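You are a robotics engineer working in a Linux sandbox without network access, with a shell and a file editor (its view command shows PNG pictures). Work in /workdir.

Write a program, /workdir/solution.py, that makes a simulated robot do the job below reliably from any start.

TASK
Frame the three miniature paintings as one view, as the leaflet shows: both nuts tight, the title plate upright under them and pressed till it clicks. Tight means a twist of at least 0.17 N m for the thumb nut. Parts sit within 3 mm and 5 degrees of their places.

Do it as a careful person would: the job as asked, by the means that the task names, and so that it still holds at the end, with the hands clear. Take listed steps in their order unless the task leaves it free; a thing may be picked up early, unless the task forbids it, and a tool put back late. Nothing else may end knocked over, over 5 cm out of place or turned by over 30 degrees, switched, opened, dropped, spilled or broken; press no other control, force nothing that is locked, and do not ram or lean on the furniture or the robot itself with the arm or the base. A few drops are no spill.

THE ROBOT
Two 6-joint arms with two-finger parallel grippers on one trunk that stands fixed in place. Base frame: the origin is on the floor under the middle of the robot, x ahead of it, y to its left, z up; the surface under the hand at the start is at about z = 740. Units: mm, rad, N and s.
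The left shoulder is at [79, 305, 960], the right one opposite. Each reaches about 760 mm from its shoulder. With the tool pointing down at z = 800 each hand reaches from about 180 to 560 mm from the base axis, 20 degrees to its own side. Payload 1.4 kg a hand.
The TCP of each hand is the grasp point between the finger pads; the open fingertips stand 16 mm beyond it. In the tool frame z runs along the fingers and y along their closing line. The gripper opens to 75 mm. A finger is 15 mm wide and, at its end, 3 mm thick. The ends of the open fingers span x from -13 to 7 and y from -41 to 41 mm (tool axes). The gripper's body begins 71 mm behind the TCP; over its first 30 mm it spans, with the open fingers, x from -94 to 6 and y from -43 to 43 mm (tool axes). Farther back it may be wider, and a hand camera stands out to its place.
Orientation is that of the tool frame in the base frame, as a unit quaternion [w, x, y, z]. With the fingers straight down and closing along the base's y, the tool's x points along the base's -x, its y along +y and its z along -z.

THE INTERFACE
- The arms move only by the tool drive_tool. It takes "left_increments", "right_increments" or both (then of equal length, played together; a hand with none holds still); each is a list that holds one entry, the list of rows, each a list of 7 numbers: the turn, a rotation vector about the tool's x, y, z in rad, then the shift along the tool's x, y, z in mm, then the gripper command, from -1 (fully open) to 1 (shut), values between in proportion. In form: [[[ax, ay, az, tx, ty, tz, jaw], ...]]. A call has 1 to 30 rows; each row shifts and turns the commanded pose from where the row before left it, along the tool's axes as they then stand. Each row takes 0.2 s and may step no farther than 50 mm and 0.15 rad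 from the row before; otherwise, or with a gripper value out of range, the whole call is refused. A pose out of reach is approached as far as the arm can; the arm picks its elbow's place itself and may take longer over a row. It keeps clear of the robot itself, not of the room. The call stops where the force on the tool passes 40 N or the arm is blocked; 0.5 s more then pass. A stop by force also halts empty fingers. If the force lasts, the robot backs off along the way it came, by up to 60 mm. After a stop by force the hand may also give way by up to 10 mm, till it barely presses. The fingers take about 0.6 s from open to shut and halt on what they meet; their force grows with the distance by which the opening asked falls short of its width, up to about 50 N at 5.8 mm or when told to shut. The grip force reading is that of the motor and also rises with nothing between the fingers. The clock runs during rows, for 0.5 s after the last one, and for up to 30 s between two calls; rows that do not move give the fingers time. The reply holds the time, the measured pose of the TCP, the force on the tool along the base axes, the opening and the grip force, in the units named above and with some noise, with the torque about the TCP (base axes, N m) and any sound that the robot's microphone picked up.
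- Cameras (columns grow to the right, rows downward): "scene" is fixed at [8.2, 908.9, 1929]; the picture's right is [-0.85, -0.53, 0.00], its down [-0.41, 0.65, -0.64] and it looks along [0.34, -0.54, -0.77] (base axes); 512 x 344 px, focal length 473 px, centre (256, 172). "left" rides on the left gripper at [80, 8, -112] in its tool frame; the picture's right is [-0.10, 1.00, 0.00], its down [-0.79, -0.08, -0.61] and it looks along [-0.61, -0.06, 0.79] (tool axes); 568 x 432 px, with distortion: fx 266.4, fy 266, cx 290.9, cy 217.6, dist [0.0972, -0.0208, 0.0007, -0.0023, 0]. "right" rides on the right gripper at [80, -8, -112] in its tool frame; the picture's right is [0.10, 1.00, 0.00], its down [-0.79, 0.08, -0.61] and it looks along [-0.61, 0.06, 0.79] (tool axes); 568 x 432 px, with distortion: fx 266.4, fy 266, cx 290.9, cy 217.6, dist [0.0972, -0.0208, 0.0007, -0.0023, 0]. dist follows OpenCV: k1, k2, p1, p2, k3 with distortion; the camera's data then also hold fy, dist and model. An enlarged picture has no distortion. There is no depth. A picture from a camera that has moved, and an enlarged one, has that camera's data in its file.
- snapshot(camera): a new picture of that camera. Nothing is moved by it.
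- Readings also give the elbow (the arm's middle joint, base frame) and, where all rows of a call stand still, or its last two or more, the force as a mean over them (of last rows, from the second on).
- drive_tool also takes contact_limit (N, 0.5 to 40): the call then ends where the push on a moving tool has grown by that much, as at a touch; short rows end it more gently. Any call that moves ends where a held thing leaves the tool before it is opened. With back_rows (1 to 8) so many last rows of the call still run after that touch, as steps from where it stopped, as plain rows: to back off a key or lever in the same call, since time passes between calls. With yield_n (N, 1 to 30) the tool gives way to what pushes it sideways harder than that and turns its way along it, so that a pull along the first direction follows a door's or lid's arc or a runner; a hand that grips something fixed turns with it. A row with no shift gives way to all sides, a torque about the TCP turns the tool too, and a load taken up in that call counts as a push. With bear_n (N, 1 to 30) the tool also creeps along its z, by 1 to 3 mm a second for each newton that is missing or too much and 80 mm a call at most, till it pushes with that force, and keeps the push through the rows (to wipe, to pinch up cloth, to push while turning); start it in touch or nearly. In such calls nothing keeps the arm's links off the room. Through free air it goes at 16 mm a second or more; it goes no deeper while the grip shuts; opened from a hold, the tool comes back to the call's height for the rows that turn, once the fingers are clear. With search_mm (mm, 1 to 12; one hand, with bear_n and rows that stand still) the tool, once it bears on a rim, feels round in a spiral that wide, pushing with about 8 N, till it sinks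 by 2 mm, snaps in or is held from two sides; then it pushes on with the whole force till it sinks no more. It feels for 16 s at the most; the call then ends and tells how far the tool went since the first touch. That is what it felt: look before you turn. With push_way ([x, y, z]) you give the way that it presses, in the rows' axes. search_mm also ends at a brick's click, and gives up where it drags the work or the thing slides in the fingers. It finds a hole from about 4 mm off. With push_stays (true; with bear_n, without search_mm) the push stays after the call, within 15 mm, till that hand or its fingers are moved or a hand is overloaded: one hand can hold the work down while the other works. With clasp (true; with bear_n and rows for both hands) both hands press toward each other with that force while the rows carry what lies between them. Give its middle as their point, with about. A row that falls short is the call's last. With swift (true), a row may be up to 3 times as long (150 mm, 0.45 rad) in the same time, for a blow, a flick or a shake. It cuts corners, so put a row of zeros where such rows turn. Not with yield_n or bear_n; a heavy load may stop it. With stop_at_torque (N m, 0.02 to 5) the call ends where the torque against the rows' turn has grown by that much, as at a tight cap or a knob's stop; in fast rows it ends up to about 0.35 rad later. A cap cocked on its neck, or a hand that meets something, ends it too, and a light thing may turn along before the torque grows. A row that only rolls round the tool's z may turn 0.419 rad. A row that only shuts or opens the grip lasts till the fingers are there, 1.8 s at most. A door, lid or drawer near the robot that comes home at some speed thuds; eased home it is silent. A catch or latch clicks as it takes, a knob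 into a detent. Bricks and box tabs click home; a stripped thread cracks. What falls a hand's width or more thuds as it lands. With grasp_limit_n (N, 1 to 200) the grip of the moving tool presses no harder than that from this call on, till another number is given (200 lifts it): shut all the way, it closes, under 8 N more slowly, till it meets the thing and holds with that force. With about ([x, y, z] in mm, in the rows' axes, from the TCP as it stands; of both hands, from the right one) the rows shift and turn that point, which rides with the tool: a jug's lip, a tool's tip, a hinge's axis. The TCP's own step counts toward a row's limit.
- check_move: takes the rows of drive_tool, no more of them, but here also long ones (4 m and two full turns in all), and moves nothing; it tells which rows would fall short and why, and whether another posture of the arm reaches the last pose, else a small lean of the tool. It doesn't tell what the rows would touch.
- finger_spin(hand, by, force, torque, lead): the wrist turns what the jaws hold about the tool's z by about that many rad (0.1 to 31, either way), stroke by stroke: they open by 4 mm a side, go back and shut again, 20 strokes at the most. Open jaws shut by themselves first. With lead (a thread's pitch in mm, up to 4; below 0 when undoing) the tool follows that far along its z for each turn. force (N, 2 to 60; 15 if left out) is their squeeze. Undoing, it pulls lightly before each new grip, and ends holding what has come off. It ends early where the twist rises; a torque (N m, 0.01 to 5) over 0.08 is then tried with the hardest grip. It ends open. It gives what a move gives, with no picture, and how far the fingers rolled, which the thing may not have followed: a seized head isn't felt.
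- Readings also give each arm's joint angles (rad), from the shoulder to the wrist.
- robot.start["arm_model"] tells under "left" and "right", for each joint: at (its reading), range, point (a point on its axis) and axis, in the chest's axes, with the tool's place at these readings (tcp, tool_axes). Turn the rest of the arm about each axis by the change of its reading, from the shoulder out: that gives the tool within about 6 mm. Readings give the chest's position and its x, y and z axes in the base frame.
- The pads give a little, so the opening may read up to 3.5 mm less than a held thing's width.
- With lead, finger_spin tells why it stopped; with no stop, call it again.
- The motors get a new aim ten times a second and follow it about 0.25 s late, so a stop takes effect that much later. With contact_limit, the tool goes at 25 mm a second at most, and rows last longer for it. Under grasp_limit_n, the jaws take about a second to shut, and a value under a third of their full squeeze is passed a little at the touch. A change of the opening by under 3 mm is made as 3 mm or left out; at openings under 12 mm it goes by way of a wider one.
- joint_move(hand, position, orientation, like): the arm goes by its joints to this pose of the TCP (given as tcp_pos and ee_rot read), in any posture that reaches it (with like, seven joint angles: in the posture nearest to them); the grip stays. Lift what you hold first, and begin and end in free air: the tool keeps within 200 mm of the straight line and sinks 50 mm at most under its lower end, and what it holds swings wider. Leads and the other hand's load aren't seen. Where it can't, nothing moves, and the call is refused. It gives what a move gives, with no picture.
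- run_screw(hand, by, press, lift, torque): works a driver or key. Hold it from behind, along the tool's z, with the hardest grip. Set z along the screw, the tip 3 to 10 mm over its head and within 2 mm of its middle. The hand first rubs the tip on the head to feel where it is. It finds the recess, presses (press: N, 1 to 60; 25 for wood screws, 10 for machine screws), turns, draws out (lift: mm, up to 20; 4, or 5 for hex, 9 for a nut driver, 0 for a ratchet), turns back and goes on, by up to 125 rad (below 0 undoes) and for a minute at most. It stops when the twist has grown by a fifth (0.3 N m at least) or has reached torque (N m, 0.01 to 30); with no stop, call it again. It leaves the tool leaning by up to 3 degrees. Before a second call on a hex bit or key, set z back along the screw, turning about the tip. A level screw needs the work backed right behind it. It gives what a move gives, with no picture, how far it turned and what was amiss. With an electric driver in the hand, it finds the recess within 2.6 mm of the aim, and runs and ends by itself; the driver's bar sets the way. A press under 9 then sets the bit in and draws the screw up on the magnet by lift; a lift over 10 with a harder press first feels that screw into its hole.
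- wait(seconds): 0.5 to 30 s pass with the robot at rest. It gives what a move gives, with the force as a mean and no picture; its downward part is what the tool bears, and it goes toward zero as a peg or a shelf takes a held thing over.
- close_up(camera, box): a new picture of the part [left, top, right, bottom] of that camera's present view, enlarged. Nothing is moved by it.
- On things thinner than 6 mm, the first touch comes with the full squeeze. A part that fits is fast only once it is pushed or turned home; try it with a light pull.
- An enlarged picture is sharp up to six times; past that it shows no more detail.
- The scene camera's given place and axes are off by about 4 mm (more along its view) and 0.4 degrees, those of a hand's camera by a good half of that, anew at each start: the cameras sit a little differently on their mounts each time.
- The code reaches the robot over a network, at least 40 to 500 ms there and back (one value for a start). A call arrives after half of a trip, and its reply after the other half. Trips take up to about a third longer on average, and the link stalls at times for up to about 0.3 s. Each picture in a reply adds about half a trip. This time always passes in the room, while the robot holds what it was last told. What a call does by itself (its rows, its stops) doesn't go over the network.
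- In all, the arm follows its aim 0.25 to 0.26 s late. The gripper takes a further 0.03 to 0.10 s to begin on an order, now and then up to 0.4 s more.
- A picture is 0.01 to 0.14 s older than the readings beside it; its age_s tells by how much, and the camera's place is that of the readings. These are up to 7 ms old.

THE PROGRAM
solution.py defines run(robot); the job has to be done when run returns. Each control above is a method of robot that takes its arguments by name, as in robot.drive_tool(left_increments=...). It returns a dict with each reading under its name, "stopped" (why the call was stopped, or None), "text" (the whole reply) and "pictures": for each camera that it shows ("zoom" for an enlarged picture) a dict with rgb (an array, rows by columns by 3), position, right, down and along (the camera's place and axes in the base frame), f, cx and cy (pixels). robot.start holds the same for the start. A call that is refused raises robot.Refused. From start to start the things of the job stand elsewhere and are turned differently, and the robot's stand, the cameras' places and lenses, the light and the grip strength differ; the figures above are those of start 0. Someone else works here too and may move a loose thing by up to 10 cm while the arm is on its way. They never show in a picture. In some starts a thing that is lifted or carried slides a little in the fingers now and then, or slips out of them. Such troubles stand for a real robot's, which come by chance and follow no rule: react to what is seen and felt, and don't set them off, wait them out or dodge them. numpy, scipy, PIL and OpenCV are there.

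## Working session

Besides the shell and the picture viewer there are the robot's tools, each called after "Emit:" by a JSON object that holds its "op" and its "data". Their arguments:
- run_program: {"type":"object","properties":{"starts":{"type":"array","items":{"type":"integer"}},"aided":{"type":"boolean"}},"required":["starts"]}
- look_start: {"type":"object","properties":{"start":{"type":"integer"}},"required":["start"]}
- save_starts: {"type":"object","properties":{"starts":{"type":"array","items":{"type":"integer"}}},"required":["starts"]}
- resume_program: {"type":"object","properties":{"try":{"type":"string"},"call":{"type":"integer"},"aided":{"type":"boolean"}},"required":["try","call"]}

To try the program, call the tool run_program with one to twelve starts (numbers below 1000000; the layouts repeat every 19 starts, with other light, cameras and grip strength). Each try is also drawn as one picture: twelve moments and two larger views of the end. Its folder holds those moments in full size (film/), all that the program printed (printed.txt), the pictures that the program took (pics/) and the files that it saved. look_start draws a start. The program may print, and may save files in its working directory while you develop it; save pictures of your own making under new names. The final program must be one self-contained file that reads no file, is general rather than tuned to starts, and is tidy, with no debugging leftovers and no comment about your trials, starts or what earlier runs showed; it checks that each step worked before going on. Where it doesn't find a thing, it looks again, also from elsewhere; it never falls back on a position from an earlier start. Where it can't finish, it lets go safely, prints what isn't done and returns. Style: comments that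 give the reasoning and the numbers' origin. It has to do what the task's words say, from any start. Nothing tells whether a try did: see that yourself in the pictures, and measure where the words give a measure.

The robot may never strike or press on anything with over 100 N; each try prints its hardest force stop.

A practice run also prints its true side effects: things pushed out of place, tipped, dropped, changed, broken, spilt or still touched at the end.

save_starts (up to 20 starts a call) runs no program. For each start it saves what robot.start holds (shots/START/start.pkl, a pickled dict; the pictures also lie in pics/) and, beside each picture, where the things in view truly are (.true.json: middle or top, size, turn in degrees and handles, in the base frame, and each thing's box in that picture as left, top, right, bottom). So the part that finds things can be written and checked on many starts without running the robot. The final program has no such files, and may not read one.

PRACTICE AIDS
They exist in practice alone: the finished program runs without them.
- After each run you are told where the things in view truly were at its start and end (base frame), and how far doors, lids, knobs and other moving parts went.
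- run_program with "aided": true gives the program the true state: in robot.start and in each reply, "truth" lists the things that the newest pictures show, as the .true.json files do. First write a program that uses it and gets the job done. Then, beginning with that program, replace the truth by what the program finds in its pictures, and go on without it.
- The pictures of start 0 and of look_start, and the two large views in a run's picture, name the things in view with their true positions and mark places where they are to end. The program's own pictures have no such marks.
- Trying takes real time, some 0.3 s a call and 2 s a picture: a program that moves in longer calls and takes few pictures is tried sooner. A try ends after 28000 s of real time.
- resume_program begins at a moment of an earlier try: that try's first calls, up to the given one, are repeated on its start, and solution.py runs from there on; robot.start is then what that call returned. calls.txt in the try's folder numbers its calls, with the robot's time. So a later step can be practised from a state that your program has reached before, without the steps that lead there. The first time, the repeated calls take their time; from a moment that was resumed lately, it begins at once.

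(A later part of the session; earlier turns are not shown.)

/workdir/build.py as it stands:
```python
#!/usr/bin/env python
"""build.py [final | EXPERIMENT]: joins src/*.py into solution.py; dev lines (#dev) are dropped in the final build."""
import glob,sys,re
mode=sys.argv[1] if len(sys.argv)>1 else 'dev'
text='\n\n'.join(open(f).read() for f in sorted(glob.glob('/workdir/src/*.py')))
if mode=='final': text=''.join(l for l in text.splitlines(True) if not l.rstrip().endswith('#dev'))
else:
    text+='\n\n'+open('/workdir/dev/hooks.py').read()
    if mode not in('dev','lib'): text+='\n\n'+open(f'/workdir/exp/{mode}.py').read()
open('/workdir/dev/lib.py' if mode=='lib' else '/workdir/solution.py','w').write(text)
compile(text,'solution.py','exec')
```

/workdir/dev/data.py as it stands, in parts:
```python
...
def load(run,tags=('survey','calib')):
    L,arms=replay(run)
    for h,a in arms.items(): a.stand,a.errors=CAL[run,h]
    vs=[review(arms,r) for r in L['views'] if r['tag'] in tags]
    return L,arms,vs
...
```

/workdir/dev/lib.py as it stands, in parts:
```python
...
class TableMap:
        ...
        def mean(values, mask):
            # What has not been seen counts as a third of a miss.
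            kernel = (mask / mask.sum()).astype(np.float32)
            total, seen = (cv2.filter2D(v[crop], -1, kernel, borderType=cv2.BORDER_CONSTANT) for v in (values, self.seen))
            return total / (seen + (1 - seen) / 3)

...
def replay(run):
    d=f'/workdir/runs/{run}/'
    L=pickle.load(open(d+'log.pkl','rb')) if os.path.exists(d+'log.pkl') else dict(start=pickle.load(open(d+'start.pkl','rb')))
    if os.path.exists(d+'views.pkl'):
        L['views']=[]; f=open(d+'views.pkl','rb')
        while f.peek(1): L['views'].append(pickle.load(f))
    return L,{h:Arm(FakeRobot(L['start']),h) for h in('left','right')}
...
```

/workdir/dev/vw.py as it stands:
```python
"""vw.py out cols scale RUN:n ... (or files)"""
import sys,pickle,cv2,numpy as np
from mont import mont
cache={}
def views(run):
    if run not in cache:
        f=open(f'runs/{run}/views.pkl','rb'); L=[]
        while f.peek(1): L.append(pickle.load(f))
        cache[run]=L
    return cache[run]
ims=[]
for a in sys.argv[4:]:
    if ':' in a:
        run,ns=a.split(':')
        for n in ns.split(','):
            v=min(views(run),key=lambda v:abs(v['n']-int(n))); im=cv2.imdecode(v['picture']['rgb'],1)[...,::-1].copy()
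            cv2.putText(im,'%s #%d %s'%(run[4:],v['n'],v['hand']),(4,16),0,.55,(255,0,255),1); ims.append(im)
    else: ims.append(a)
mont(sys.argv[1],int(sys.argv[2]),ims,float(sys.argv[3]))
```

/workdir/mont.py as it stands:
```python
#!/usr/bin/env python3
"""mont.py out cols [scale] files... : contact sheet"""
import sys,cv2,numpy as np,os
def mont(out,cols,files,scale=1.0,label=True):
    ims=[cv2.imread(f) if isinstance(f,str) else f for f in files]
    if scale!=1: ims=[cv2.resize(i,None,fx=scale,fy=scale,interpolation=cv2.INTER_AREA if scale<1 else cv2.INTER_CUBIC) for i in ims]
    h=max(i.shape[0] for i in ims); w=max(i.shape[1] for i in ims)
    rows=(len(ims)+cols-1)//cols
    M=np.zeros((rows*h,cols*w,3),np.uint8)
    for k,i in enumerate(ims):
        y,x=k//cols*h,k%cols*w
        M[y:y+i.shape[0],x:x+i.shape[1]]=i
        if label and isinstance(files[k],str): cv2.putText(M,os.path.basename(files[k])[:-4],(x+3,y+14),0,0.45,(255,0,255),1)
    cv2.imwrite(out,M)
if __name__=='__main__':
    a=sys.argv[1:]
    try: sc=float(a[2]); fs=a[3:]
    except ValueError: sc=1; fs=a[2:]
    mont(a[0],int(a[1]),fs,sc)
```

View /tmp/m.png

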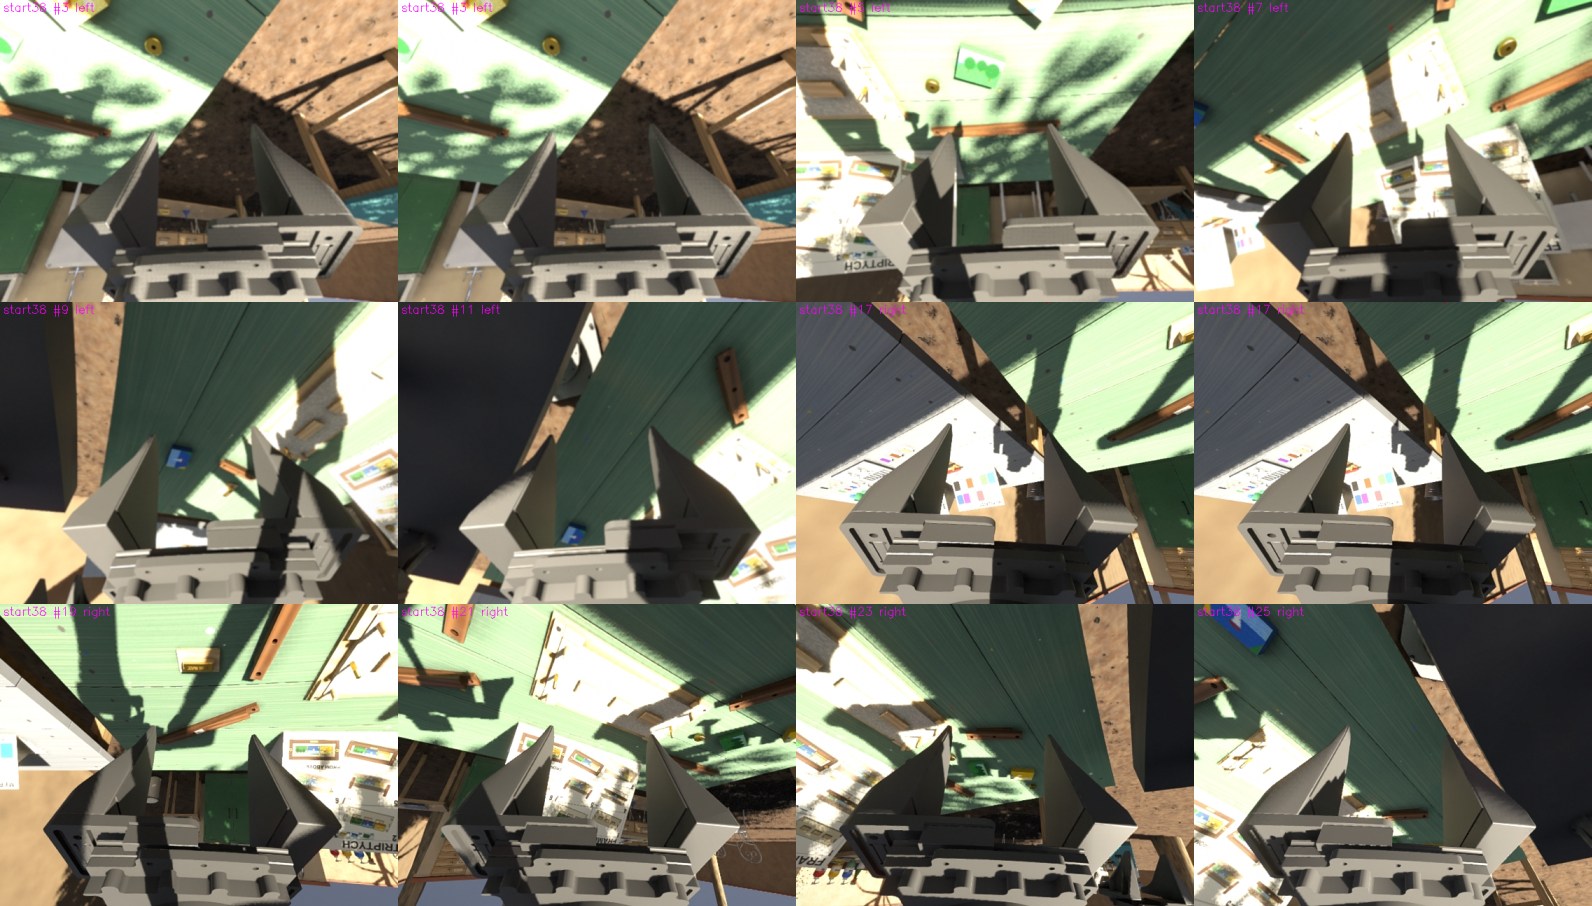

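```bash
cd /workdir; cat > /tmp/l.py <<'E'
import sys,pickle,cv2,numpy as np
for run in sys.argv[1:]:
    f=open(f'runs/{run}/views.pkl','rb'); L=[]
    while f.peek(1): L.append(pickle.load(f))
    print(run,len(L))
    for v in L[:34]:
        im=cv2.imdecode(v['picture']['rgb'],1); g=im.mean(-1)
        lin=(im/255.)**2.2
        print(v['n'],v['hand'][0],'f %.0f'%v['picture']['f'],'mean %.0f med %.0f lin %.2f p90 %.0f p99.8 %.0f burnt %.2f'%(g.mean(),np.median(g),lin.mean(),np.percentile(g,90),np.percentile(im.min(-1),99.8),(im.min(-1)>np.percentile(im.min(-1),99.8)-12).mean()))
E
./py /tmp/l.py 031_start38; ./py dev/vw.py /tmp/m.png 4 0.7 031_start38:13,27,31,33,35,37,39,41,43,45,47,49 && echo ok
```

```text
031_start38 40
0 l f 266 mean 116 med 76 lin 0.27 p90 250 p99.8 255 burnt 0.10
0 r f 266 mean 107 med 72 lin 0.25 p90 250 p99.8 255 burnt 0.09
3 l f 266 mean 120 med 95 lin 0.28 p90 228 p99.8 255 burnt 0.07
5 l f 266 mean 147 med 142 lin 0.42 p90 252 p99.8 255 burnt 0.11
7 l f 266 mean 137 med 122 lin 0.37 p90 252 p99.8 255 burnt 0.10
9 l f 266 mean 111 med 67 lin 0.26 p90 239 p99.8 255 burnt 0.07
11 l f 266 mean 89 med 59 lin 0.19 p90 237 p99.8 255 burnt 0.05
13 l f 266 mean 110 med 69 lin 0.25 p90 243 p99.8 255 burnt 0.05
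14 l f 483 mean 149 med 163 lin 0.42 p90 253 p99.8 255 burnt 0.12
17 r f 266 mean 123 med 90 lin 0.30 p90 236 p99.8 255 burnt 0.06
19 r f 266 mean 143 med 152 lin 0.40 p90 248 p99.8 255 burnt 0.09
21 r f 266 mean 120 med 87 lin 0.30 p90 240 p99.8 255 burnt 0.08
23 r f 266 mean 94 med 59 lin 0.21 p90 234 p99.8 255 burnt 0.06
25 r f 266 mean 90 med 65 lin 0.18 p90 198 p99.8 255 burnt 0.05
27 r f 266 mean 111 med 75 lin 0.25 p90 249 p99.8 255 burnt 0.08
28 r f 503 mean 134 med 144 lin 0.34 p90 243 p99.8 255 burnt 0.06
31 r f 416 mean 141 med 140 lin 0.39 p90 245 p99.8 247 burnt 0.16
33 r f 416 mean 171 med 214 lin 0.54 p90 255 p99.8 255 burnt 0.25
35 r f 416 mean 158 med 204 lin 0.49 p90 255 p99.8 255 burnt 0.18
38 l f 417 mean 150 med 198 lin 0.44 p90 254 p99.8 255 burnt 0.12
40 l f 417 mean 160 med 192 lin 0.48 p90 255 p99.8 255 burnt 0.17
42 l f 416 mean 132 med 90 lin 0.37 p90 255 p99.8 255 burnt 0.16
44 l f 266 mean 127 med 107 lin 0.31 p90 212 p99.8 255 burnt 0.04
46 l f 266 mean 116 med 94 lin 0.28 p90 250 p99.8 255 burnt 0.09
48 l f 266 mean 159 med 154 lin 0.46 p90 254 p99.8 255 burnt 0.12
50 l f 266 mean 136 med 114 lin 0.38 p90 254 p99.8 255 burnt 0.13
52 l f 266 mean 108 med 83 lin 0.24 p90 240 p99.8 255 burnt 0.05
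54 l f 266 mean 113 med 71 lin 0.27 p90 250 p99.8 255 burnt 0.09
57 r f 266 mean 128 med 132 lin 0.30 p90 238 p99.8 255 burnt 0.05
59 r f 266 mean 121 med 86 lin 0.32 p90 251 p99.8 255 burnt 0.10
61 r f 266 mean 128 med 107 lin 0.35 p90 253 p99.8 255 burnt 0.11
63 r f 266 mean 99 med 58 lin 0.23 p90 246 p99.8 255 burnt 0.09
65 r f 266 mean 81 med 69 lin 0.14 p90 180 p99.8 255 burnt 0.04
67 r f 266 mean 98 med 70 lin 0.21 p90 250 p99.8 255 burnt 0.09
ok
```

View /tmp/m.png

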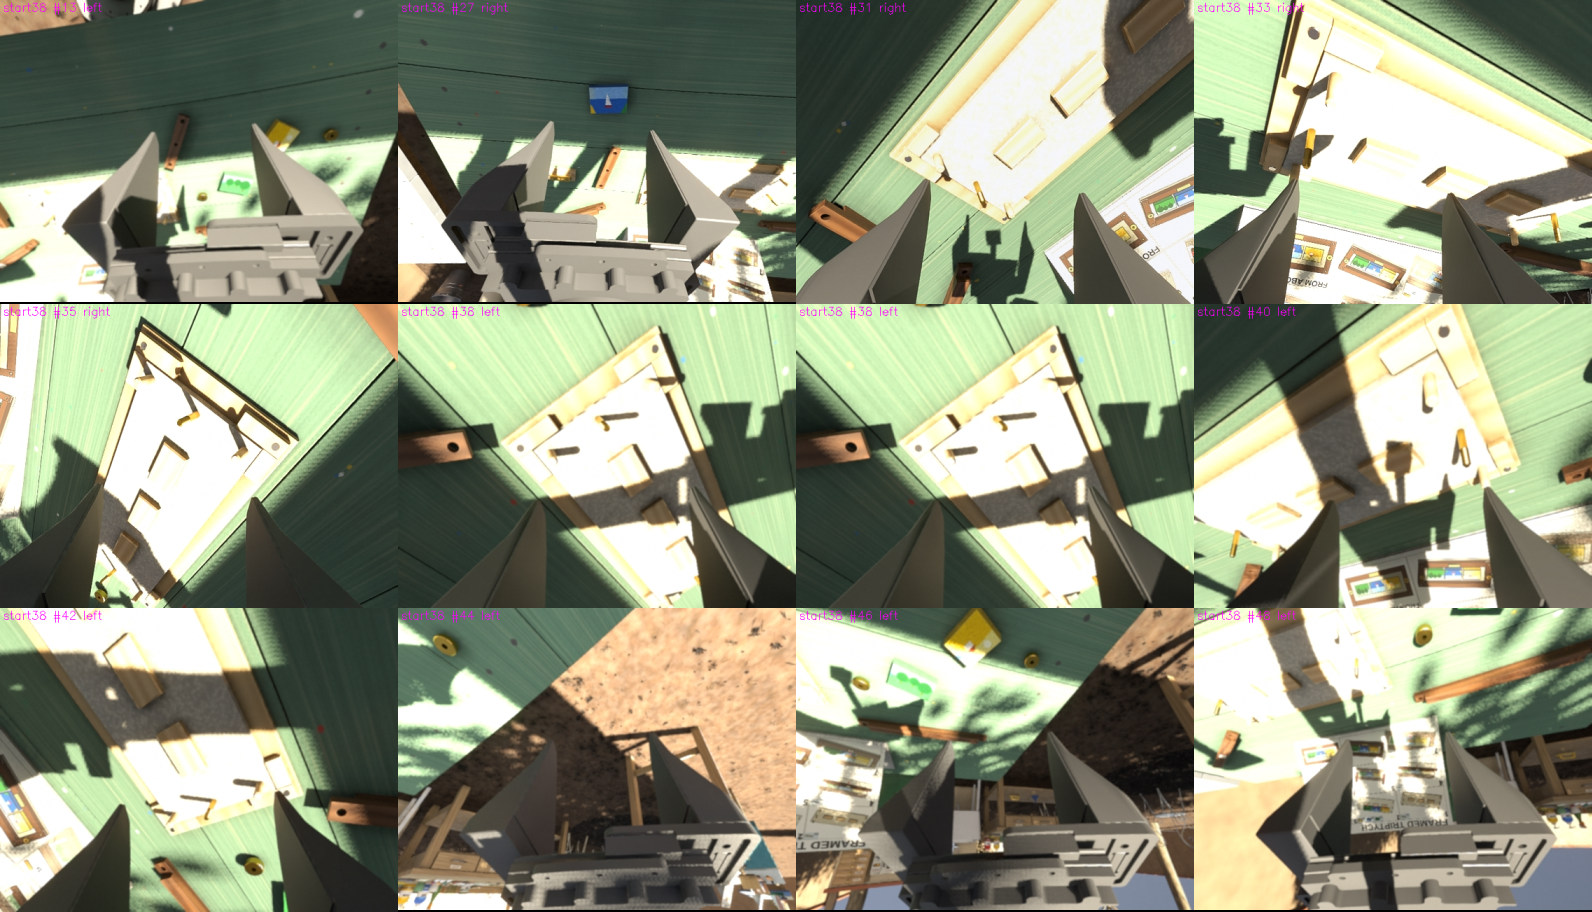

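```bash
cd /workdir; grep -n "find\|SETB\|look\|held\|SEATED\|=====" runs/031_start48/log.txt | head -50 | cut -c1-220; echo; grep -n "find\|SETB\|look\|held\|SEATED\|=====" runs/031_start45/log.txt | head -40 | cut -c1-200; ls runs/031_start48/fits | head -60 | tr '\n' ' '
```

```text
43:  87 #42 find plain rail 0.64 [-104.7 133.1 -2.3 | -0.1 -0.1 2.0]
44:  93 #42 find marked rail 0.55 [493.7 116.3 -2.3 | -0.2 0.2 72.3]
45:  95 #42 find yellow painting 0.40 [-369.4 31.3 -1.1 | -0.1 -0.0 135.2]
46:  96 #42 find blue painting 0.40 [236.2 -129.6 -2.6 | -0.1 0.0 31.3]
47:  96 #42 find green painting 0.64 [-218.7 46.6 -2.2 | -0.1 -0.1 65.0]
48:  98 #42 find plate 0.42 [254.0 -27.6 -2.1 | -0.1 0.2 177.3]
49: 101 #42 find left rail 0.58 [257.4 169.7 -0.9 | 0.1 -0.1 159.0]
50: 104 #42 find right rail 0.54 [-489.6 -67.8 0.0 | -0.0 -0.0 28.7]
51: 104 #42 find left nut 0.54 [-488.0 25.0 -4.1 | -0.1 -0.0 1.8]
52: 105 #42 find right nut 0.45 [-308.1 135.4 -1.5 | -0.0 -0.0 -0.2]
55: 105 #42 ===== yellow painting
58: 114 #44 look yellow painting 0.42 75 [-0.7 0.3 -0.7 | 0.2 -1.0 -1.3]
62: 122 #50 held 0.30 41 0 [0.4 -0.8 -2.4 | 0.1 2.3 -0.2]
64: 134 #53 held 0.65 93 0 [2.5 -1.0 -4.0 | 0.2 0.9 -0.1]
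69: 142 #57 held 0.60 86 0 [2.9 -1.2 -4.8 | 0.0 0.6 -0.2]
73: 147 #60 held 0.58 82 0 [3.1 -1.3 -5.0 | -0.0 0.7 -0.2]
78: 155 #65 held 0.51 50 0 [2.9 -1.1 -4.7 | 0.6 0.2 -0.2]
83: 161 #69 SEATED yellow painting 0.43 28 share 0.76 off 0.7 [-0.2 0.7 -0.1 | 0.0 -0.0 0.0] [0.7 0.8 0.7 | 0.4 -3.6 0.4] TRUE [0.  0.  0.2] yaw -90.0 tilt 0
86: 167 #71 SEATED yellow painting 0.35 38 share 0.71 off 0.8 [0.1 0.7 -0.2 | 0.0 -0.0 0.2] [0.8 0.7 0.4 | 0.5 -3.3 0.2] TRUE [0.  0.  0.2] yaw -90.0 tilt 0
88: 167 #71 SETBACK the yellow painting does not lie right 
92: 176 #76 look yellow painting 0.52 70 [-0.4 -0.4 -0.1 | 0.6 -0.6 0.5]
96: 185 #82 held 0.66 93 0 [-1.4 -1.2 -3.1 | -1.4 3.6 -0.3]
98: 187 #84 held 0.65 93 0 [-1.4 -1.3 -3.1 | -1.4 3.6 -0.4]
104: 197 #89 held 0.57 82 0 [-1.7 -1.2 -2.9 | -1.8 3.3 -0.4]
110: 204 #94 held 0.49 49 0 [-1.5 -1.3 -2.5 | -1.5 2.3 -0.7]
115: 209 #98 SEATED yellow painting 0.47 32 share 0.80 off 0.8 [-0.2 0.7 -0.1 | 0.0 -0.0 0.2] [0.8 0.7 0.4 | 0.3 -3.2 0.5] TRUE [ 0.  -1.   0.2] yaw -90.0 tilt 0
118: 215 #100 SEATED yellow painting 0.37 40 share 0.70 off 0.8 [0.1 0.6 -0.3 | 0.0 -0.0 0.1] [0.8 0.7 0.3 | 0.2 -2.8 0.3] TRUE [ 0.  -1.   0.2] yaw -90.0 tilt 0
120: 215 #100 SETBACK the yellow painting does not lie right 
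124: 224 #105 look yellow painting 0.67 89 [-1.2 -1.2 -0.7 | -0.7 2.6 -0.4]
129: 236 #112 held 0.68 97 0 [-1.2 -0.8 -3.0 | 0.3 -0.8 -0.2]
131: 240 #114 held 0.66 93 0 [-1.1 -0.9 -3.2 | 0.1 -0.6 -0.2]
137: 250 #119 held 0.58 82 0 [-1.3 -0.7 -3.0 | -0.2 -0.6 -0.1]
141: 256 #122 held 0.56 79 0 [-1.4 -0.7 -2.9 | -0.2 -0.6 -0.1]
145: 261 #125 held 0.57 80 0 [-1.4 -0.7 -2.8 | -0.3 -0.6 -0.1]
153: 288 #133 held 0.54 44 0 [-1.6 -0.6 -2.1 | 0.1 -0.8 -0.2]
158: 295 #137 SEATED yellow painting 0.46 32 share 0.82 off 0.8 [-0.1 0.6 -0.2 | 0.0 -0.0 0.3] [0.9 0.8 0.4 | 0.2 -3.3 0.4] TRUE [-1.  -1.   0.2] yaw -90.0 tilt 0
161: 302 #139 SEATED yellow painting 0.37 37 share 0.68 off 1.0 [0.1 0.8 -0.2 | 0.0 -0.0 0.4] [0.8 0.8 0.4 | 0.5 -3.0 0.5] TRUE [-1.  -1.   0.2] yaw -90.0 tilt 0
163: 302 #139 SETBACK the yellow painting does not lie right 
167: 311 #144 look yellow painting 0.67 90 [-2.4 -0.6 -0.7 | -1.0 2.9 -0.3]
171: 322 #150 held 0.67 92 0 [2.2 -0.7 -2.2 | -0.2 -0.5 0.0]
173: 325 #152 held 0.68 95 0 [2.2 -0.7 -2.3 | -0.2 -0.6 0.1]
178: 334 #156 held 0.58 81 0 [2.0 -0.6 -2.0 | -0.5 -0.5 0.1]
183: 343 #161 held 0.63 85 0 [1.4 -0.5 -2.0 | -0.3 0.1 0.1]
188: 348 #165 SEATED yellow painting 0.45 30 share 0.81 off 0.8 [-0.2 0.7 -0.1 | 0.0 -0.0 0.1] [0.8 0.7 0.5 | -0.2 -3.5 0.3] TRUE [0.  0.  0.2] yaw -90.0 tilt 0
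191: 354 #167 SEATED yellow painting 0.36 38 share 0.70 off 0.9 [0.1 0.8 -0.3 | 0.0 -0.0 0.2] [0.7 0.9 0.4 | 0.3 -3.1 0.3] TRUE [0.  0.  0.2] yaw -90.0 tilt 0
193: 354 #167 SETBACK the yellow painting does not lie right 
197: 363 #172 look yellow painting 0.54 74 [0.2 -0.7 -0.1 | 0.4 -0.2 0.3]
201: 376 #178 held 0.68 95 0 [-1.6 -1.0 -3.0 | -1.3 3.5 -0.5]
203: 379 #180 held 0.65 92 0 [-1.6 -1.0 -2.9 | -1.3 3.4 -0.6]
208: 387 #184 held 0.61 87 0 [-2.0 -0.9 -2.5 | -1.4 3.0 -0.6]

42: 104 #42 find plain rail 0.57 [-373.9 198.9 -2.4 | -0.0 0.5 154.2]
43: 110 #42 find marked rail 0.50 [474.8 118.3 -0.8 | 0.0 0.3 28.0]
44: 111 #42 find yellow painting 0.00 False
45: 111 #42 find blue painting 0.43 [60.7 -142.3 -0.6 | 0.2 -0.0 52.9]
46: 112 #42 find green painting 0.54 [-249.7 -96.6 -2.0 | -0.1 -0.0 -58.1]
47: 115 #42 find plate 0.21 [337.3 -165.2 -0.1 | 0.0 0.0 28.2]
48: 118 #42 find left rail 0.58 [261.5 50.7 -0.8 | -0.2 0.1 94.9]
49: 119 #42 find right rail 0.45 [-345.2 -157.3 -0.7 | -0.2 0.2 85.5]
50: 119 #42 find left nut 0.39 [-301.8 34.8 -0.7 | -0.1 -0.1 -0.3]
51: 119 #42 find right nut 0.38 [-122.2 147.5 -0.9 | -0.0 -0.2 -1.1]
66: 177 #67 find plain rail 0.59 [-373.6 199.7 -3.4 | 0.0 0.2 154.5]
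67: 179 #67 find marked rail 0.53 [476.8 119.9 -2.7 | 0.1 -0.1 27.9]
68: 179 #67 find yellow painting 0.00 False
69: 179 #67 find blue painting 0.45 [60.5 -142.8 -1.0 | 0.2 -0.1 53.0]
70: 179 #67 find green painting 0.54 [-249.7 -96.6 -2.0 | -0.1 -0.0 -58.1]
71: 180 #67 find plate 0.34 [339.6 -169.0 -1.0 | -0.1 0.0 15.2]
72: 181 #67 find left rail 0.58 [261.5 50.7 -0.8 | -0.2 0.1 94.9]
73: 182 #67 find right rail 0.50 [-343.8 -157.6 -3.6 | -0.1 0.2 85.5]
74: 183 #67 find left nut 0.42 [-121.8 147.8 -1.3 | 0.0 -0.2 3.5]
75: 183 #67 find right nut 0.39 [-301.9 34.5 -1.7 | -0.0 -0.1 0.2]
78: 183 #67 ===== yellow painting
80: 193 #69 find yellow painting 0.00 False
83: 197 #71 find yellow painting 0.00 False
86: 204 #73 find yellow painting 0.00 False
94: 233 #85 find yellow painting 0.00 False
103: 263 #98 find yellow painting 0.00 False
112: 292 #111 find yellow painting 0.00 False
121: 322 #124 find yellow painting 0.00 False
123: 322 #124 SETBACK the yellow painting was not found 
127: 334 #130 find yellow painting 0.00 False
130: 339 #132 find yellow painting 0.00 False
133: 346 #134 find yellow painting 0.00 False
141: 373 #146 find yellow painting 0.00 False
150: 401 #159 find yellow painting 0.00 False
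159: 426 #172 find yellow painting 0.00 False
168: 453 #185 find yellow painting 0.00 False
170: 453 #185 SETBACK the yellow painting was not found 
174: 464 #191 find yellow painting 0.00 False
177: 470 #193 find yellow painting 0.00 False
180: 476 #195 find yellow painting 0.00 False
014_fingers.jpg 028_fingers.jpg 029_board.jpg 031_board.jpg 033_board.jpg 035_board.jpg 038_board.jpg 040_board.jpg 042_board.jpg 044_yellow_painting.jpg 050_held_yellow_painting.jpg 053_held_yellow_painting.jpg 054_board.jpg 057_held_yellow_painting.jpg 058_board.jpg 060_held_yellow_painting.jpg 061_board.jpg 065_held_yellow_painting.jpg 066_board.jpg 069_board.jpg 069_seated_yellow_painting.jpg 071_board.jpg 071_seated_yellow_painting.jpg 071_seated_yellow_painting1.jpg 076_yellow_painting.jpg 082_held_yellow_painting.jpg 084_held_yellow_painting.jpg 085_board.jpg 089_held_yellow_painting.jpg 090_board.jpg 094_held_yellow_painting.jpg 095_board.jpg 098_board.jpg 098_seated_yellow_painting.jpg 100_board.jpg 100_seated_yellow_painting.jpg 100_seated_yellow_painting1.jpg 105_yellow_painting.jpg 112_held_yellow_painting.jpg 114_held_yellow_painting.jpg 115_board.jpg 119_held_yellow_painting.jpg 120_board.jpg 122_held_yellow_painting.jpg 123_board.jpg 125_held_yellow_painting.jpg 126_board.jpg 133_held_yellow_painting.jpg 134_board.jpg 137_board.jpg 137_seated_yellow_painting.jpg 139_board.jpg 139_seated_yellow_painting.jpg 139_seated_yellow_painting1.jpg 144_yellow_painting.jpg 150_held_yellow_painting.jpg 152_held_yellow_painting.jpg 153_board.jpg 156_held_yellow_painting.jpg 157_board.jpg 
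```

```bash
cd /workdir; F=runs/031_start48/fits; ./py dev/vw.py /tmp/m.png 3 0.95 $F/044_yellow_painting.jpg $F/050_held_yellow_painting.jpg $F/057_held_yellow_painting.jpg $F/069_seated_yellow_painting.jpg 031_start45:69,71,5,7,31 && echo ok
```

```text
ok
```

View /tmp/m.png

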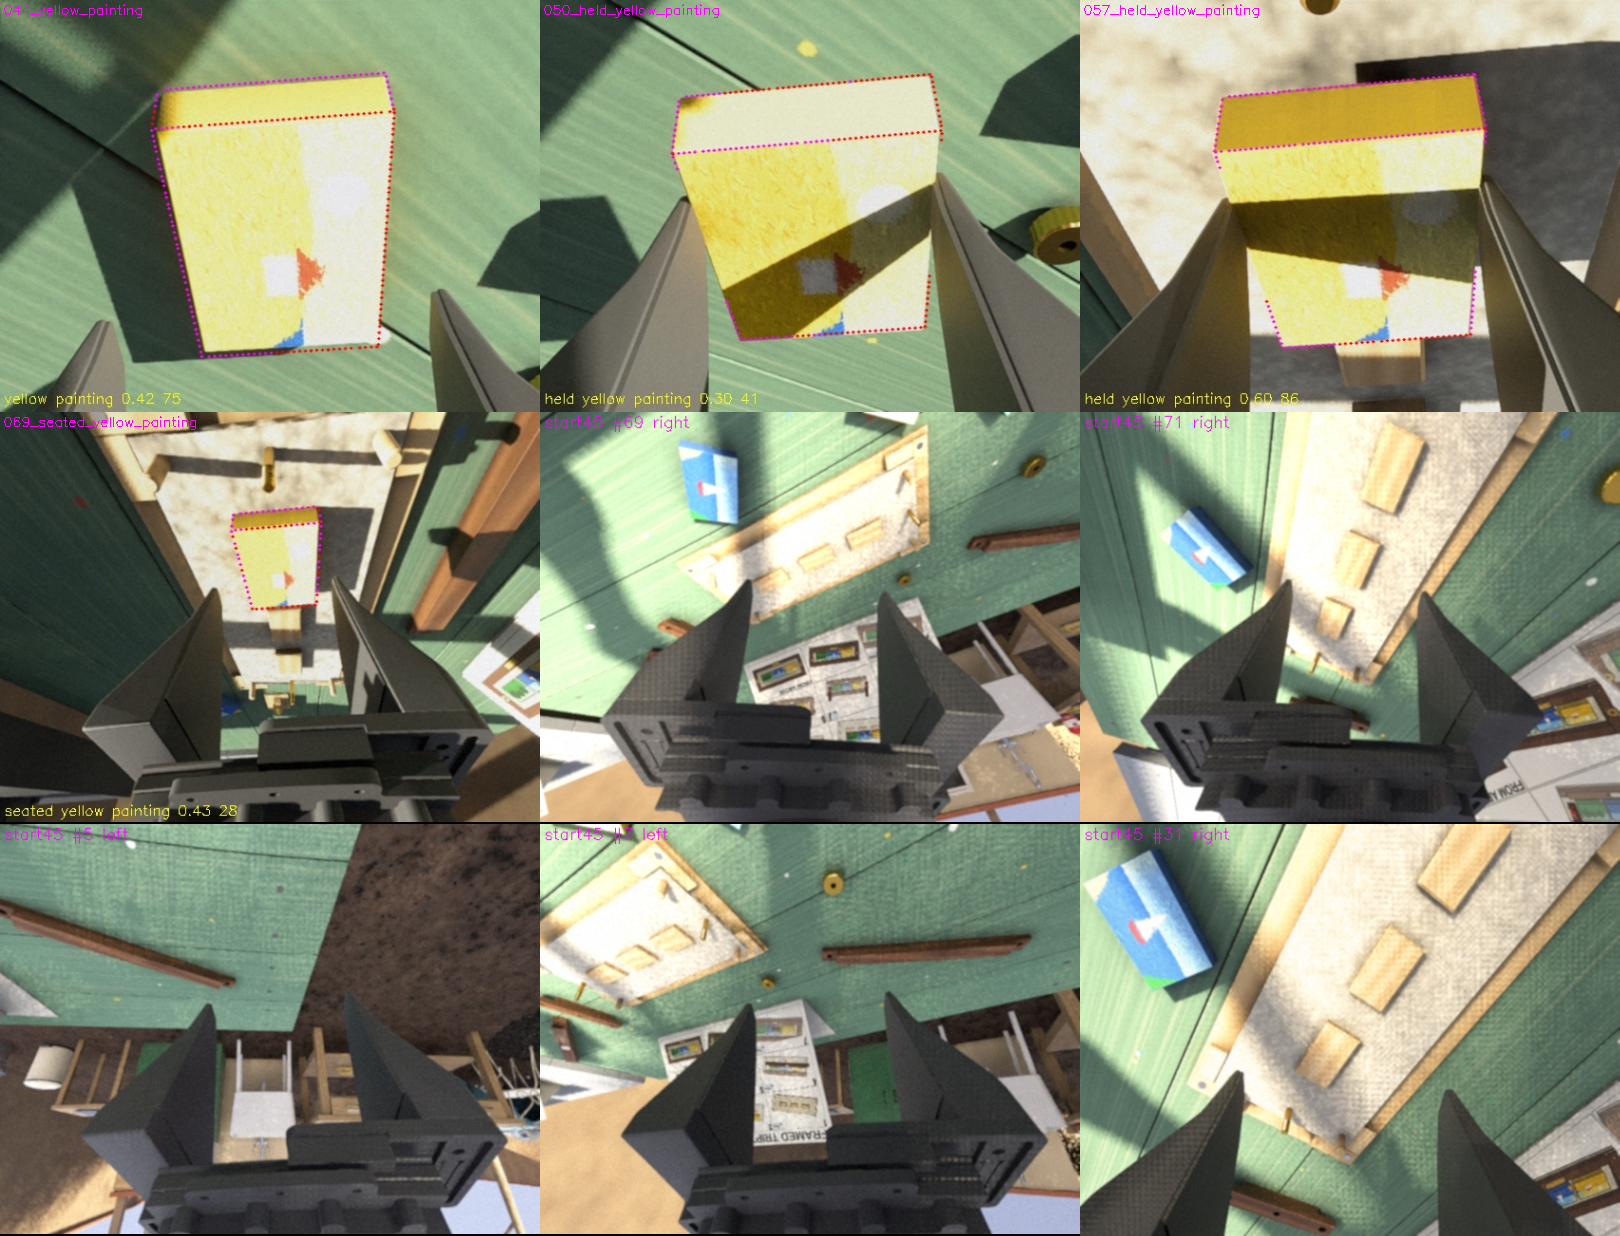

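```bash
cd /workdir; ./build.py lib; cat dev/data.py | head -30; cat > /tmp/e.py <<'E'
from lib import *
for run,n,pts in (('031_start48',57,[((600,330),(1,0)),((250,105),(0,1)),((520,45),(0,1)),((146,130),(1,0))]),('031_start48',44,[((120,300),(1,0)),((200,300),(1,0)),((405,200),(1,0))])):
    L,arms=replay(run); rec=[v for v in L['views'] if v['n']==n][0]
    im=cv2.imdecode(rec['picture']['rgb'],1); print(im.shape,rec['picture']['f'],{k:v for k,v in rec['picture'].items() if k not in('rgb',)})
    for (x,y),(dx,dy) in pts:
        x=min(x,555)
        p=np.array([im[y+k*dy-2*dx:y+k*dy+2*dx+1,x+k*dx-2*dy:x+k*dx+2*dy+1].mean((0,1)) for k in range(-12,13)])
        print(x,y); print(p.T.round().astype(int))
print(L['start']['truth'][:3])
E
./py /tmp/e.py
```

```text
import sys; sys.path.insert(0,'/workdir/dev')
from geom2 import *
import glob,lib
LAY=pickle.load(open('/workdir/dev/layouts.pkl','rb'))
BP={s:[t['centre'][:2] for t in LAY[s] if t['name']=='backing board'] for s in LAY}; BP[9]=[(530,-100)]; BP[0]=[(580,0)]; BP[12]=[(530,-150)]; BP[14]=[(530,0)]
CAL={}
for k in('011','012'): CAL.update(pickle.load(open(f'/workdir/dev/cal{k}.pkl','rb')))
RUNS=sorted({r for r,h in CAL})
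def load(run,tags=('survey','calib')):
    L,arms=replay(run)
    for h,a in arms.items(): a.stand,a.errors=CAL[run,h]
    vs=[review(arms,r) for r in L['views'] if r['tag'] in tags]
    return L,arms,vs
def truth(run):
    s=int(run.split('start')[1])%19; W=turn(2,np.pi/2)@shift(-BP[s][0][0],-BP[s][0][1],-740)
    return [(t['name'],W@shift(*t['centre'][:2],740)@turn(2,t['yaw']*DEG)) for t in LAY[s]]
PAL=np.array([(60,80,70),(255,255,255),(228,197,145),(170,60,40),(255,140,0),(255,255,0),(0,80,255),(0,255,0)],np.float32)
def map_image(M):
    im=(M.shares@PAL)[::-1,:,::-1].astype(np.uint8).copy(); im[M.seen[::-1]==0]=(40,0,40); return im
def px(M,p): return ((p[...,:2]-M.origin)/M.CELL*[1,-1]+[0,M.places.shape[0]-1])
def crops(fit,size=300,pad=12):
    out=[];k=0
    for o in fit.outlines:
        uv=o.view.project(apply(fit.pose,o.points)); c=(uv.min(0)+uv.max(0))/2; r=np.ptp(uv,axis=0).max()/2+pad; s=size/2/r
        A=np.array([[s,0,size/2-s*c[0]],[0,s,size/2-s*c[1]]]); im=cv2.warpAffine(np.asarray(o.view.picture['rgb'])[...,::-1].copy(),A,(size,size),flags=cv2.INTER_CUBIC)
        for p in uv:
            cv2.circle(im,tuple(int(round(x*16)) for x in A@[*p,1]),24,(255,0,255) if fit.hits[k]>.25 else (0,0,255),-1,cv2.LINE_AA,4); k+=1
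        out.append(im)
    return out
(434, 568, 3) 710.1 {'position': array([484.4, 147.1, 884.7]), 'right': array([ 1.  , -0.06,  0.02]), 'down': array([-0.05, -0.6 ,  0.8 ]), 'along': array([-0.04, -0.8 , -0.6 ]), 'f': 710.1, 'cx': 295.8, 'cy': 298.6, 'age_s': 0.035}
555 330
[[60 59 59 61 61 61 58 60 60 57 59 58 57 59 60 58 56 56 55 54 54 53 58 64 65]
 [57 57 57 59 58 58 57 58 57 55 56 54 54 56 57 56 54 54 52 51 51 50 53 59 58]
 [48 46 47 49 48 49 48 48 47 45 47 44 44 46 47 46 44 44 42 41 38 36 37 41 40]]
250 105
[[155 167 185 191 193 193 195 195 196 196 197 196 195 196 198 199 198 199 199 197 198 197 199 199 201]
 [127 136 150 155 157 158 159 158 159 159 161 160 158 159 160 161 160 162 162 161 161 160 162 161 163]
 [ 63  52  50  46  44  44  46  44  45  45  47  46  44  44  46  46  45  45  46  45  45  43  45  44  45]]
520 45
[[231 232 235 232 233 233 233 234 233 233 232 209 144  92  85  84  82  82  81  82  82  79  77  77  80]
 [223 225 227 225 227 227 228 229 228 229 227 203 137  86  80  80  79  79  79  78  78  76  74  74  78]
 [197 199 202 201 203 205 204 204 204 203 201 179 120  74  72  74  74  76  75  73  73  72  70  69  72]]
146 130
[[217 217 217 215 214 214 212 208 206 219 229 209 192 195 197 198 196 197 195 197 199 199 197 196 197]
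 [205 202 203 202 199 199 198 194 194 207 213 187 161 159 161 162 159 160 159 159 161 162 161 160 159]
 [171 169 170 169 166 166 164 159 154 154 142  95  55  46  44  44  43  44  43  44  45  45  43  44  44]]
(434, 568, 3) 742.1 {'position': array([423.7, 233.1, 896.5]), 'right': array([-0.67,  0.74,  0.02]), 'down': array([0.45, 0.39, 0.8 ]), 'along': array([ 0.59,  0.55, -0.6 ]), 'f': 742.1, 'cx': 290.2, 'cy': 428.0, 'age_s': 0.033}
120 300
[[144 140 130 111  82  59  48  46  44  44  45  44  46  45  45  45  46  46  47  45  45  46  44  45  47]
 [173 168 157 136 102  78  66  62  59  58  60  58  60  58  60  59  61  60  61  59  60  60  58  60  61]
 [134 131 124 106  79  59  52  50  48  48  49  47  48  48  50  50  50  50  50  48  49  49  48  49  49]]
200 300
[[ 50  48  50  49  52  54  53  55  57  58  64  98 165 217 233 233 234 234 230 231 232 234 232 232 233]
 [ 52  51  53  52  51  52  51  51  53  51  53  84 151 209 229 233 234 234 230 231 232 236 233 232 233]
 [ 40  38  38  38  39  39  37  36  35  30  21  34  83 130 151 157 158 155 148 149 153 154 152 151 149]]
405 200
[[232 232 230 230 231 232 233 233 233 233 231 230 231 231 229 211 173 154 152 151 149 147 146 150 152]
 [233 233 231 231 232 232 233 233 233 233 231 230 231 232 231 215 182 167 165 165 165 164 166 169 171]
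 [212 208 204 202 204 209 217 219 221 220 215 212 212 210 201 174 131 113 112 113 112 112 113 117 119]]
[{'name': 'miniature painting', 'centre': [512.0, 320.0, 748.0], 'size': [70.0, 50.0, 16.0], 'yaw': 44.0, 'tilt': 0, 'foot_top_z': [740.0, 756.0]}, {'name': 'miniature painting', 'centre': [350.0, -286.0, 748.0], 'size': [70.0, 50.0, 16.0], 'yaw': 121.0, 'tilt': 0, 'foot_top_z': [740.0, 756.0]}, {'name': 'miniature painting', 'centre': [526.0, 169.0, 748.0], 'size': [70.0, 50.0, 16.0], 'yaw': -25.0, 'tilt': 0, 'foot_top_z': [740.0, 756.0]}]
```

Emit:
{"op": "save_starts", "data": {"starts": [57,58,59,60,61,62,63,64,65,66,67,68,69,70,71,72,73,74,75,76]}}

```text
shots/57: start.pkl, pics/000_scene.true.json, pics/000_right.true.json, pics/000_left.true.json
shots/58: start.pkl, pics/000_scene.true.json, pics/000_right.true.json, pics/000_left.true.json
shots/59: start.pkl, pics/000_scene.true.json, pics/000_right.true.json, pics/000_left.true.json
shots/60: start.pkl, pics/000_scene.true.json, pics/000_right.true.json, pics/000_left.true.json
shots/61: start.pkl, pics/000_scene.true.json, pics/000_right.true.json, pics/000_left.true.json
shots/62: start.pkl, pics/000_scene.true.json, pics/000_right.true.json, pics/000_left.true.json
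shots/63: start.pkl, pics/000_scene.true.json, pics/000_right.true.json, pics/000_left.true.json
shots/64: start.pkl, pics/000_scene.true.json, pics/000_right.true.json, pics/000_left.true.json
shots/65: start.pkl, pics/000_scene.true.json, pics/000_right.true.json, pics/000_left.true.json
shots/66: start.pkl, pics/000_scene.true.json, pics/000_right.true.json, pics/000_left.true.json
shots/67: start.pkl, pics/000_scene.true.json, pics/000_right.true.json, pics/000_left.true.json
shots/68: start.pkl, pics/000_scene.true.json, pics/000_right.true.json, pics/000_left.true.json
shots/69: start.pkl, pics/000_scene.true.json, pics/000_right.true.json, pics/000_left.true.json
shots/70: start.pkl, pics/000_scene.true.json, pics/000_right.true.json, pics/000_left.true.json
shots/71: start.pkl, pics/000_scene.true.json, pics/000_right.true.json, pics/000_left.true.json
shots/72: start.pkl, pics/000_scene.true.json, pics/000_right.true.json, pics/000_left.true.json
shots/73: start.pkl, pics/000_scene.true.json, pics/000_right.true.json, pics/000_left.true.json
shots/74: start.pkl, pics/000_scene.true.json, pics/000_right.true.json, pics/000_left.true.json
shots/75: start.pkl, pics/000_scene.true.json, pics/000_right.true.json, pics/000_left.true.json
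shots/76: start.pkl, pics/000_scene.true.json, pics/000_right.true.json, pics/000_left.true.json
```

Emit:
{"op": "save_starts", "data": {"starts": [77,78,79,80,81,82,83,84,85,86,87,88,89,90,91,92,93,94,95,96]}}

```text
shots/77: start.pkl, pics/000_scene.true.json, pics/000_right.true.json, pics/000_left.true.json
shots/78: start.pkl, pics/000_scene.true.json, pics/000_right.true.json, pics/000_left.true.json
shots/79: start.pkl, pics/000_scene.true.json, pics/000_right.true.json, pics/000_left.true.json
shots/80: start.pkl, pics/000_scene.true.json, pics/000_right.true.json, pics/000_left.true.json
shots/81: start.pkl, pics/000_scene.true.json, pics/000_right.true.json, pics/000_left.true.json
shots/82: start.pkl, pics/000_scene.true.json, pics/000_right.true.json, pics/000_left.true.json
shots/83: start.pkl, pics/000_scene.true.json, pics/000_right.true.json, pics/000_left.true.json
shots/84: start.pkl, pics/000_scene.true.json, pics/000_right.true.json, pics/000_left.true.json
shots/85: start.pkl, pics/000_scene.true.json, pics/000_right.true.json, pics/000_left.true.json
shots/86: start.pkl, pics/000_scene.true.json, pics/000_right.true.json, pics/000_left.true.json
shots/87: start.pkl, pics/000_scene.true.json, pics/000_right.true.json, pics/000_left.true.json
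shots/88: start.pkl, pics/000_scene.true.json, pics/000_right.true.json, pics/000_left.true.json
shots/89: start.pkl, pics/000_scene.true.json, pics/000_right.true.json, pics/000_left.true.json
shots/90: start.pkl, pics/000_scene.true.json, pics/000_right.true.json, pics/000_left.true.json
shots/91: start.pkl, pics/000_scene.true.json, pics/000_right.true.json, pics/000_left.true.json
shots/92: start.pkl, pics/000_scene.true.json, pics/000_right.true.json, pics/000_left.true.json
shots/93: start.pkl, pics/000_scene.true.json, pics/000_right.true.json, pics/000_left.true.json
shots/94: start.pkl, pics/000_scene.true.json, pics/000_right.true.json, pics/000_left.true.json
shots/95: start.pkl, pics/000_scene.true.json, pics/000_right.true.json, pics/000_left.true.json
shots/96: start.pkl, pics/000_scene.true.json, pics/000_right.true.json, pics/000_left.true.json
```

```bash
cd /workdir; cat > /tmp/s.py <<'E'
import pickle,cv2,numpy as np
rows=[]
for s in range(57,97):
    st=pickle.load(open(f'shots/{s}/start.pkl','rb'))
    im=np.asarray(st['pictures']['scene']['rgb'])[...,::-1].copy()
    im=cv2.resize(im[40:300,100:420],(240,195),interpolation=cv2.INTER_AREA); cv2.putText(im,str(s),(4,20),0,.7,(255,0,255),2); rows.append(im)
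cv2.imwrite('/tmp/m.png',np.vstack([np.hstack(rows[i:i+8]) for i in range(0,40,8)]))
E
./py /tmp/s.py && echo ok
```

```text
ok
```

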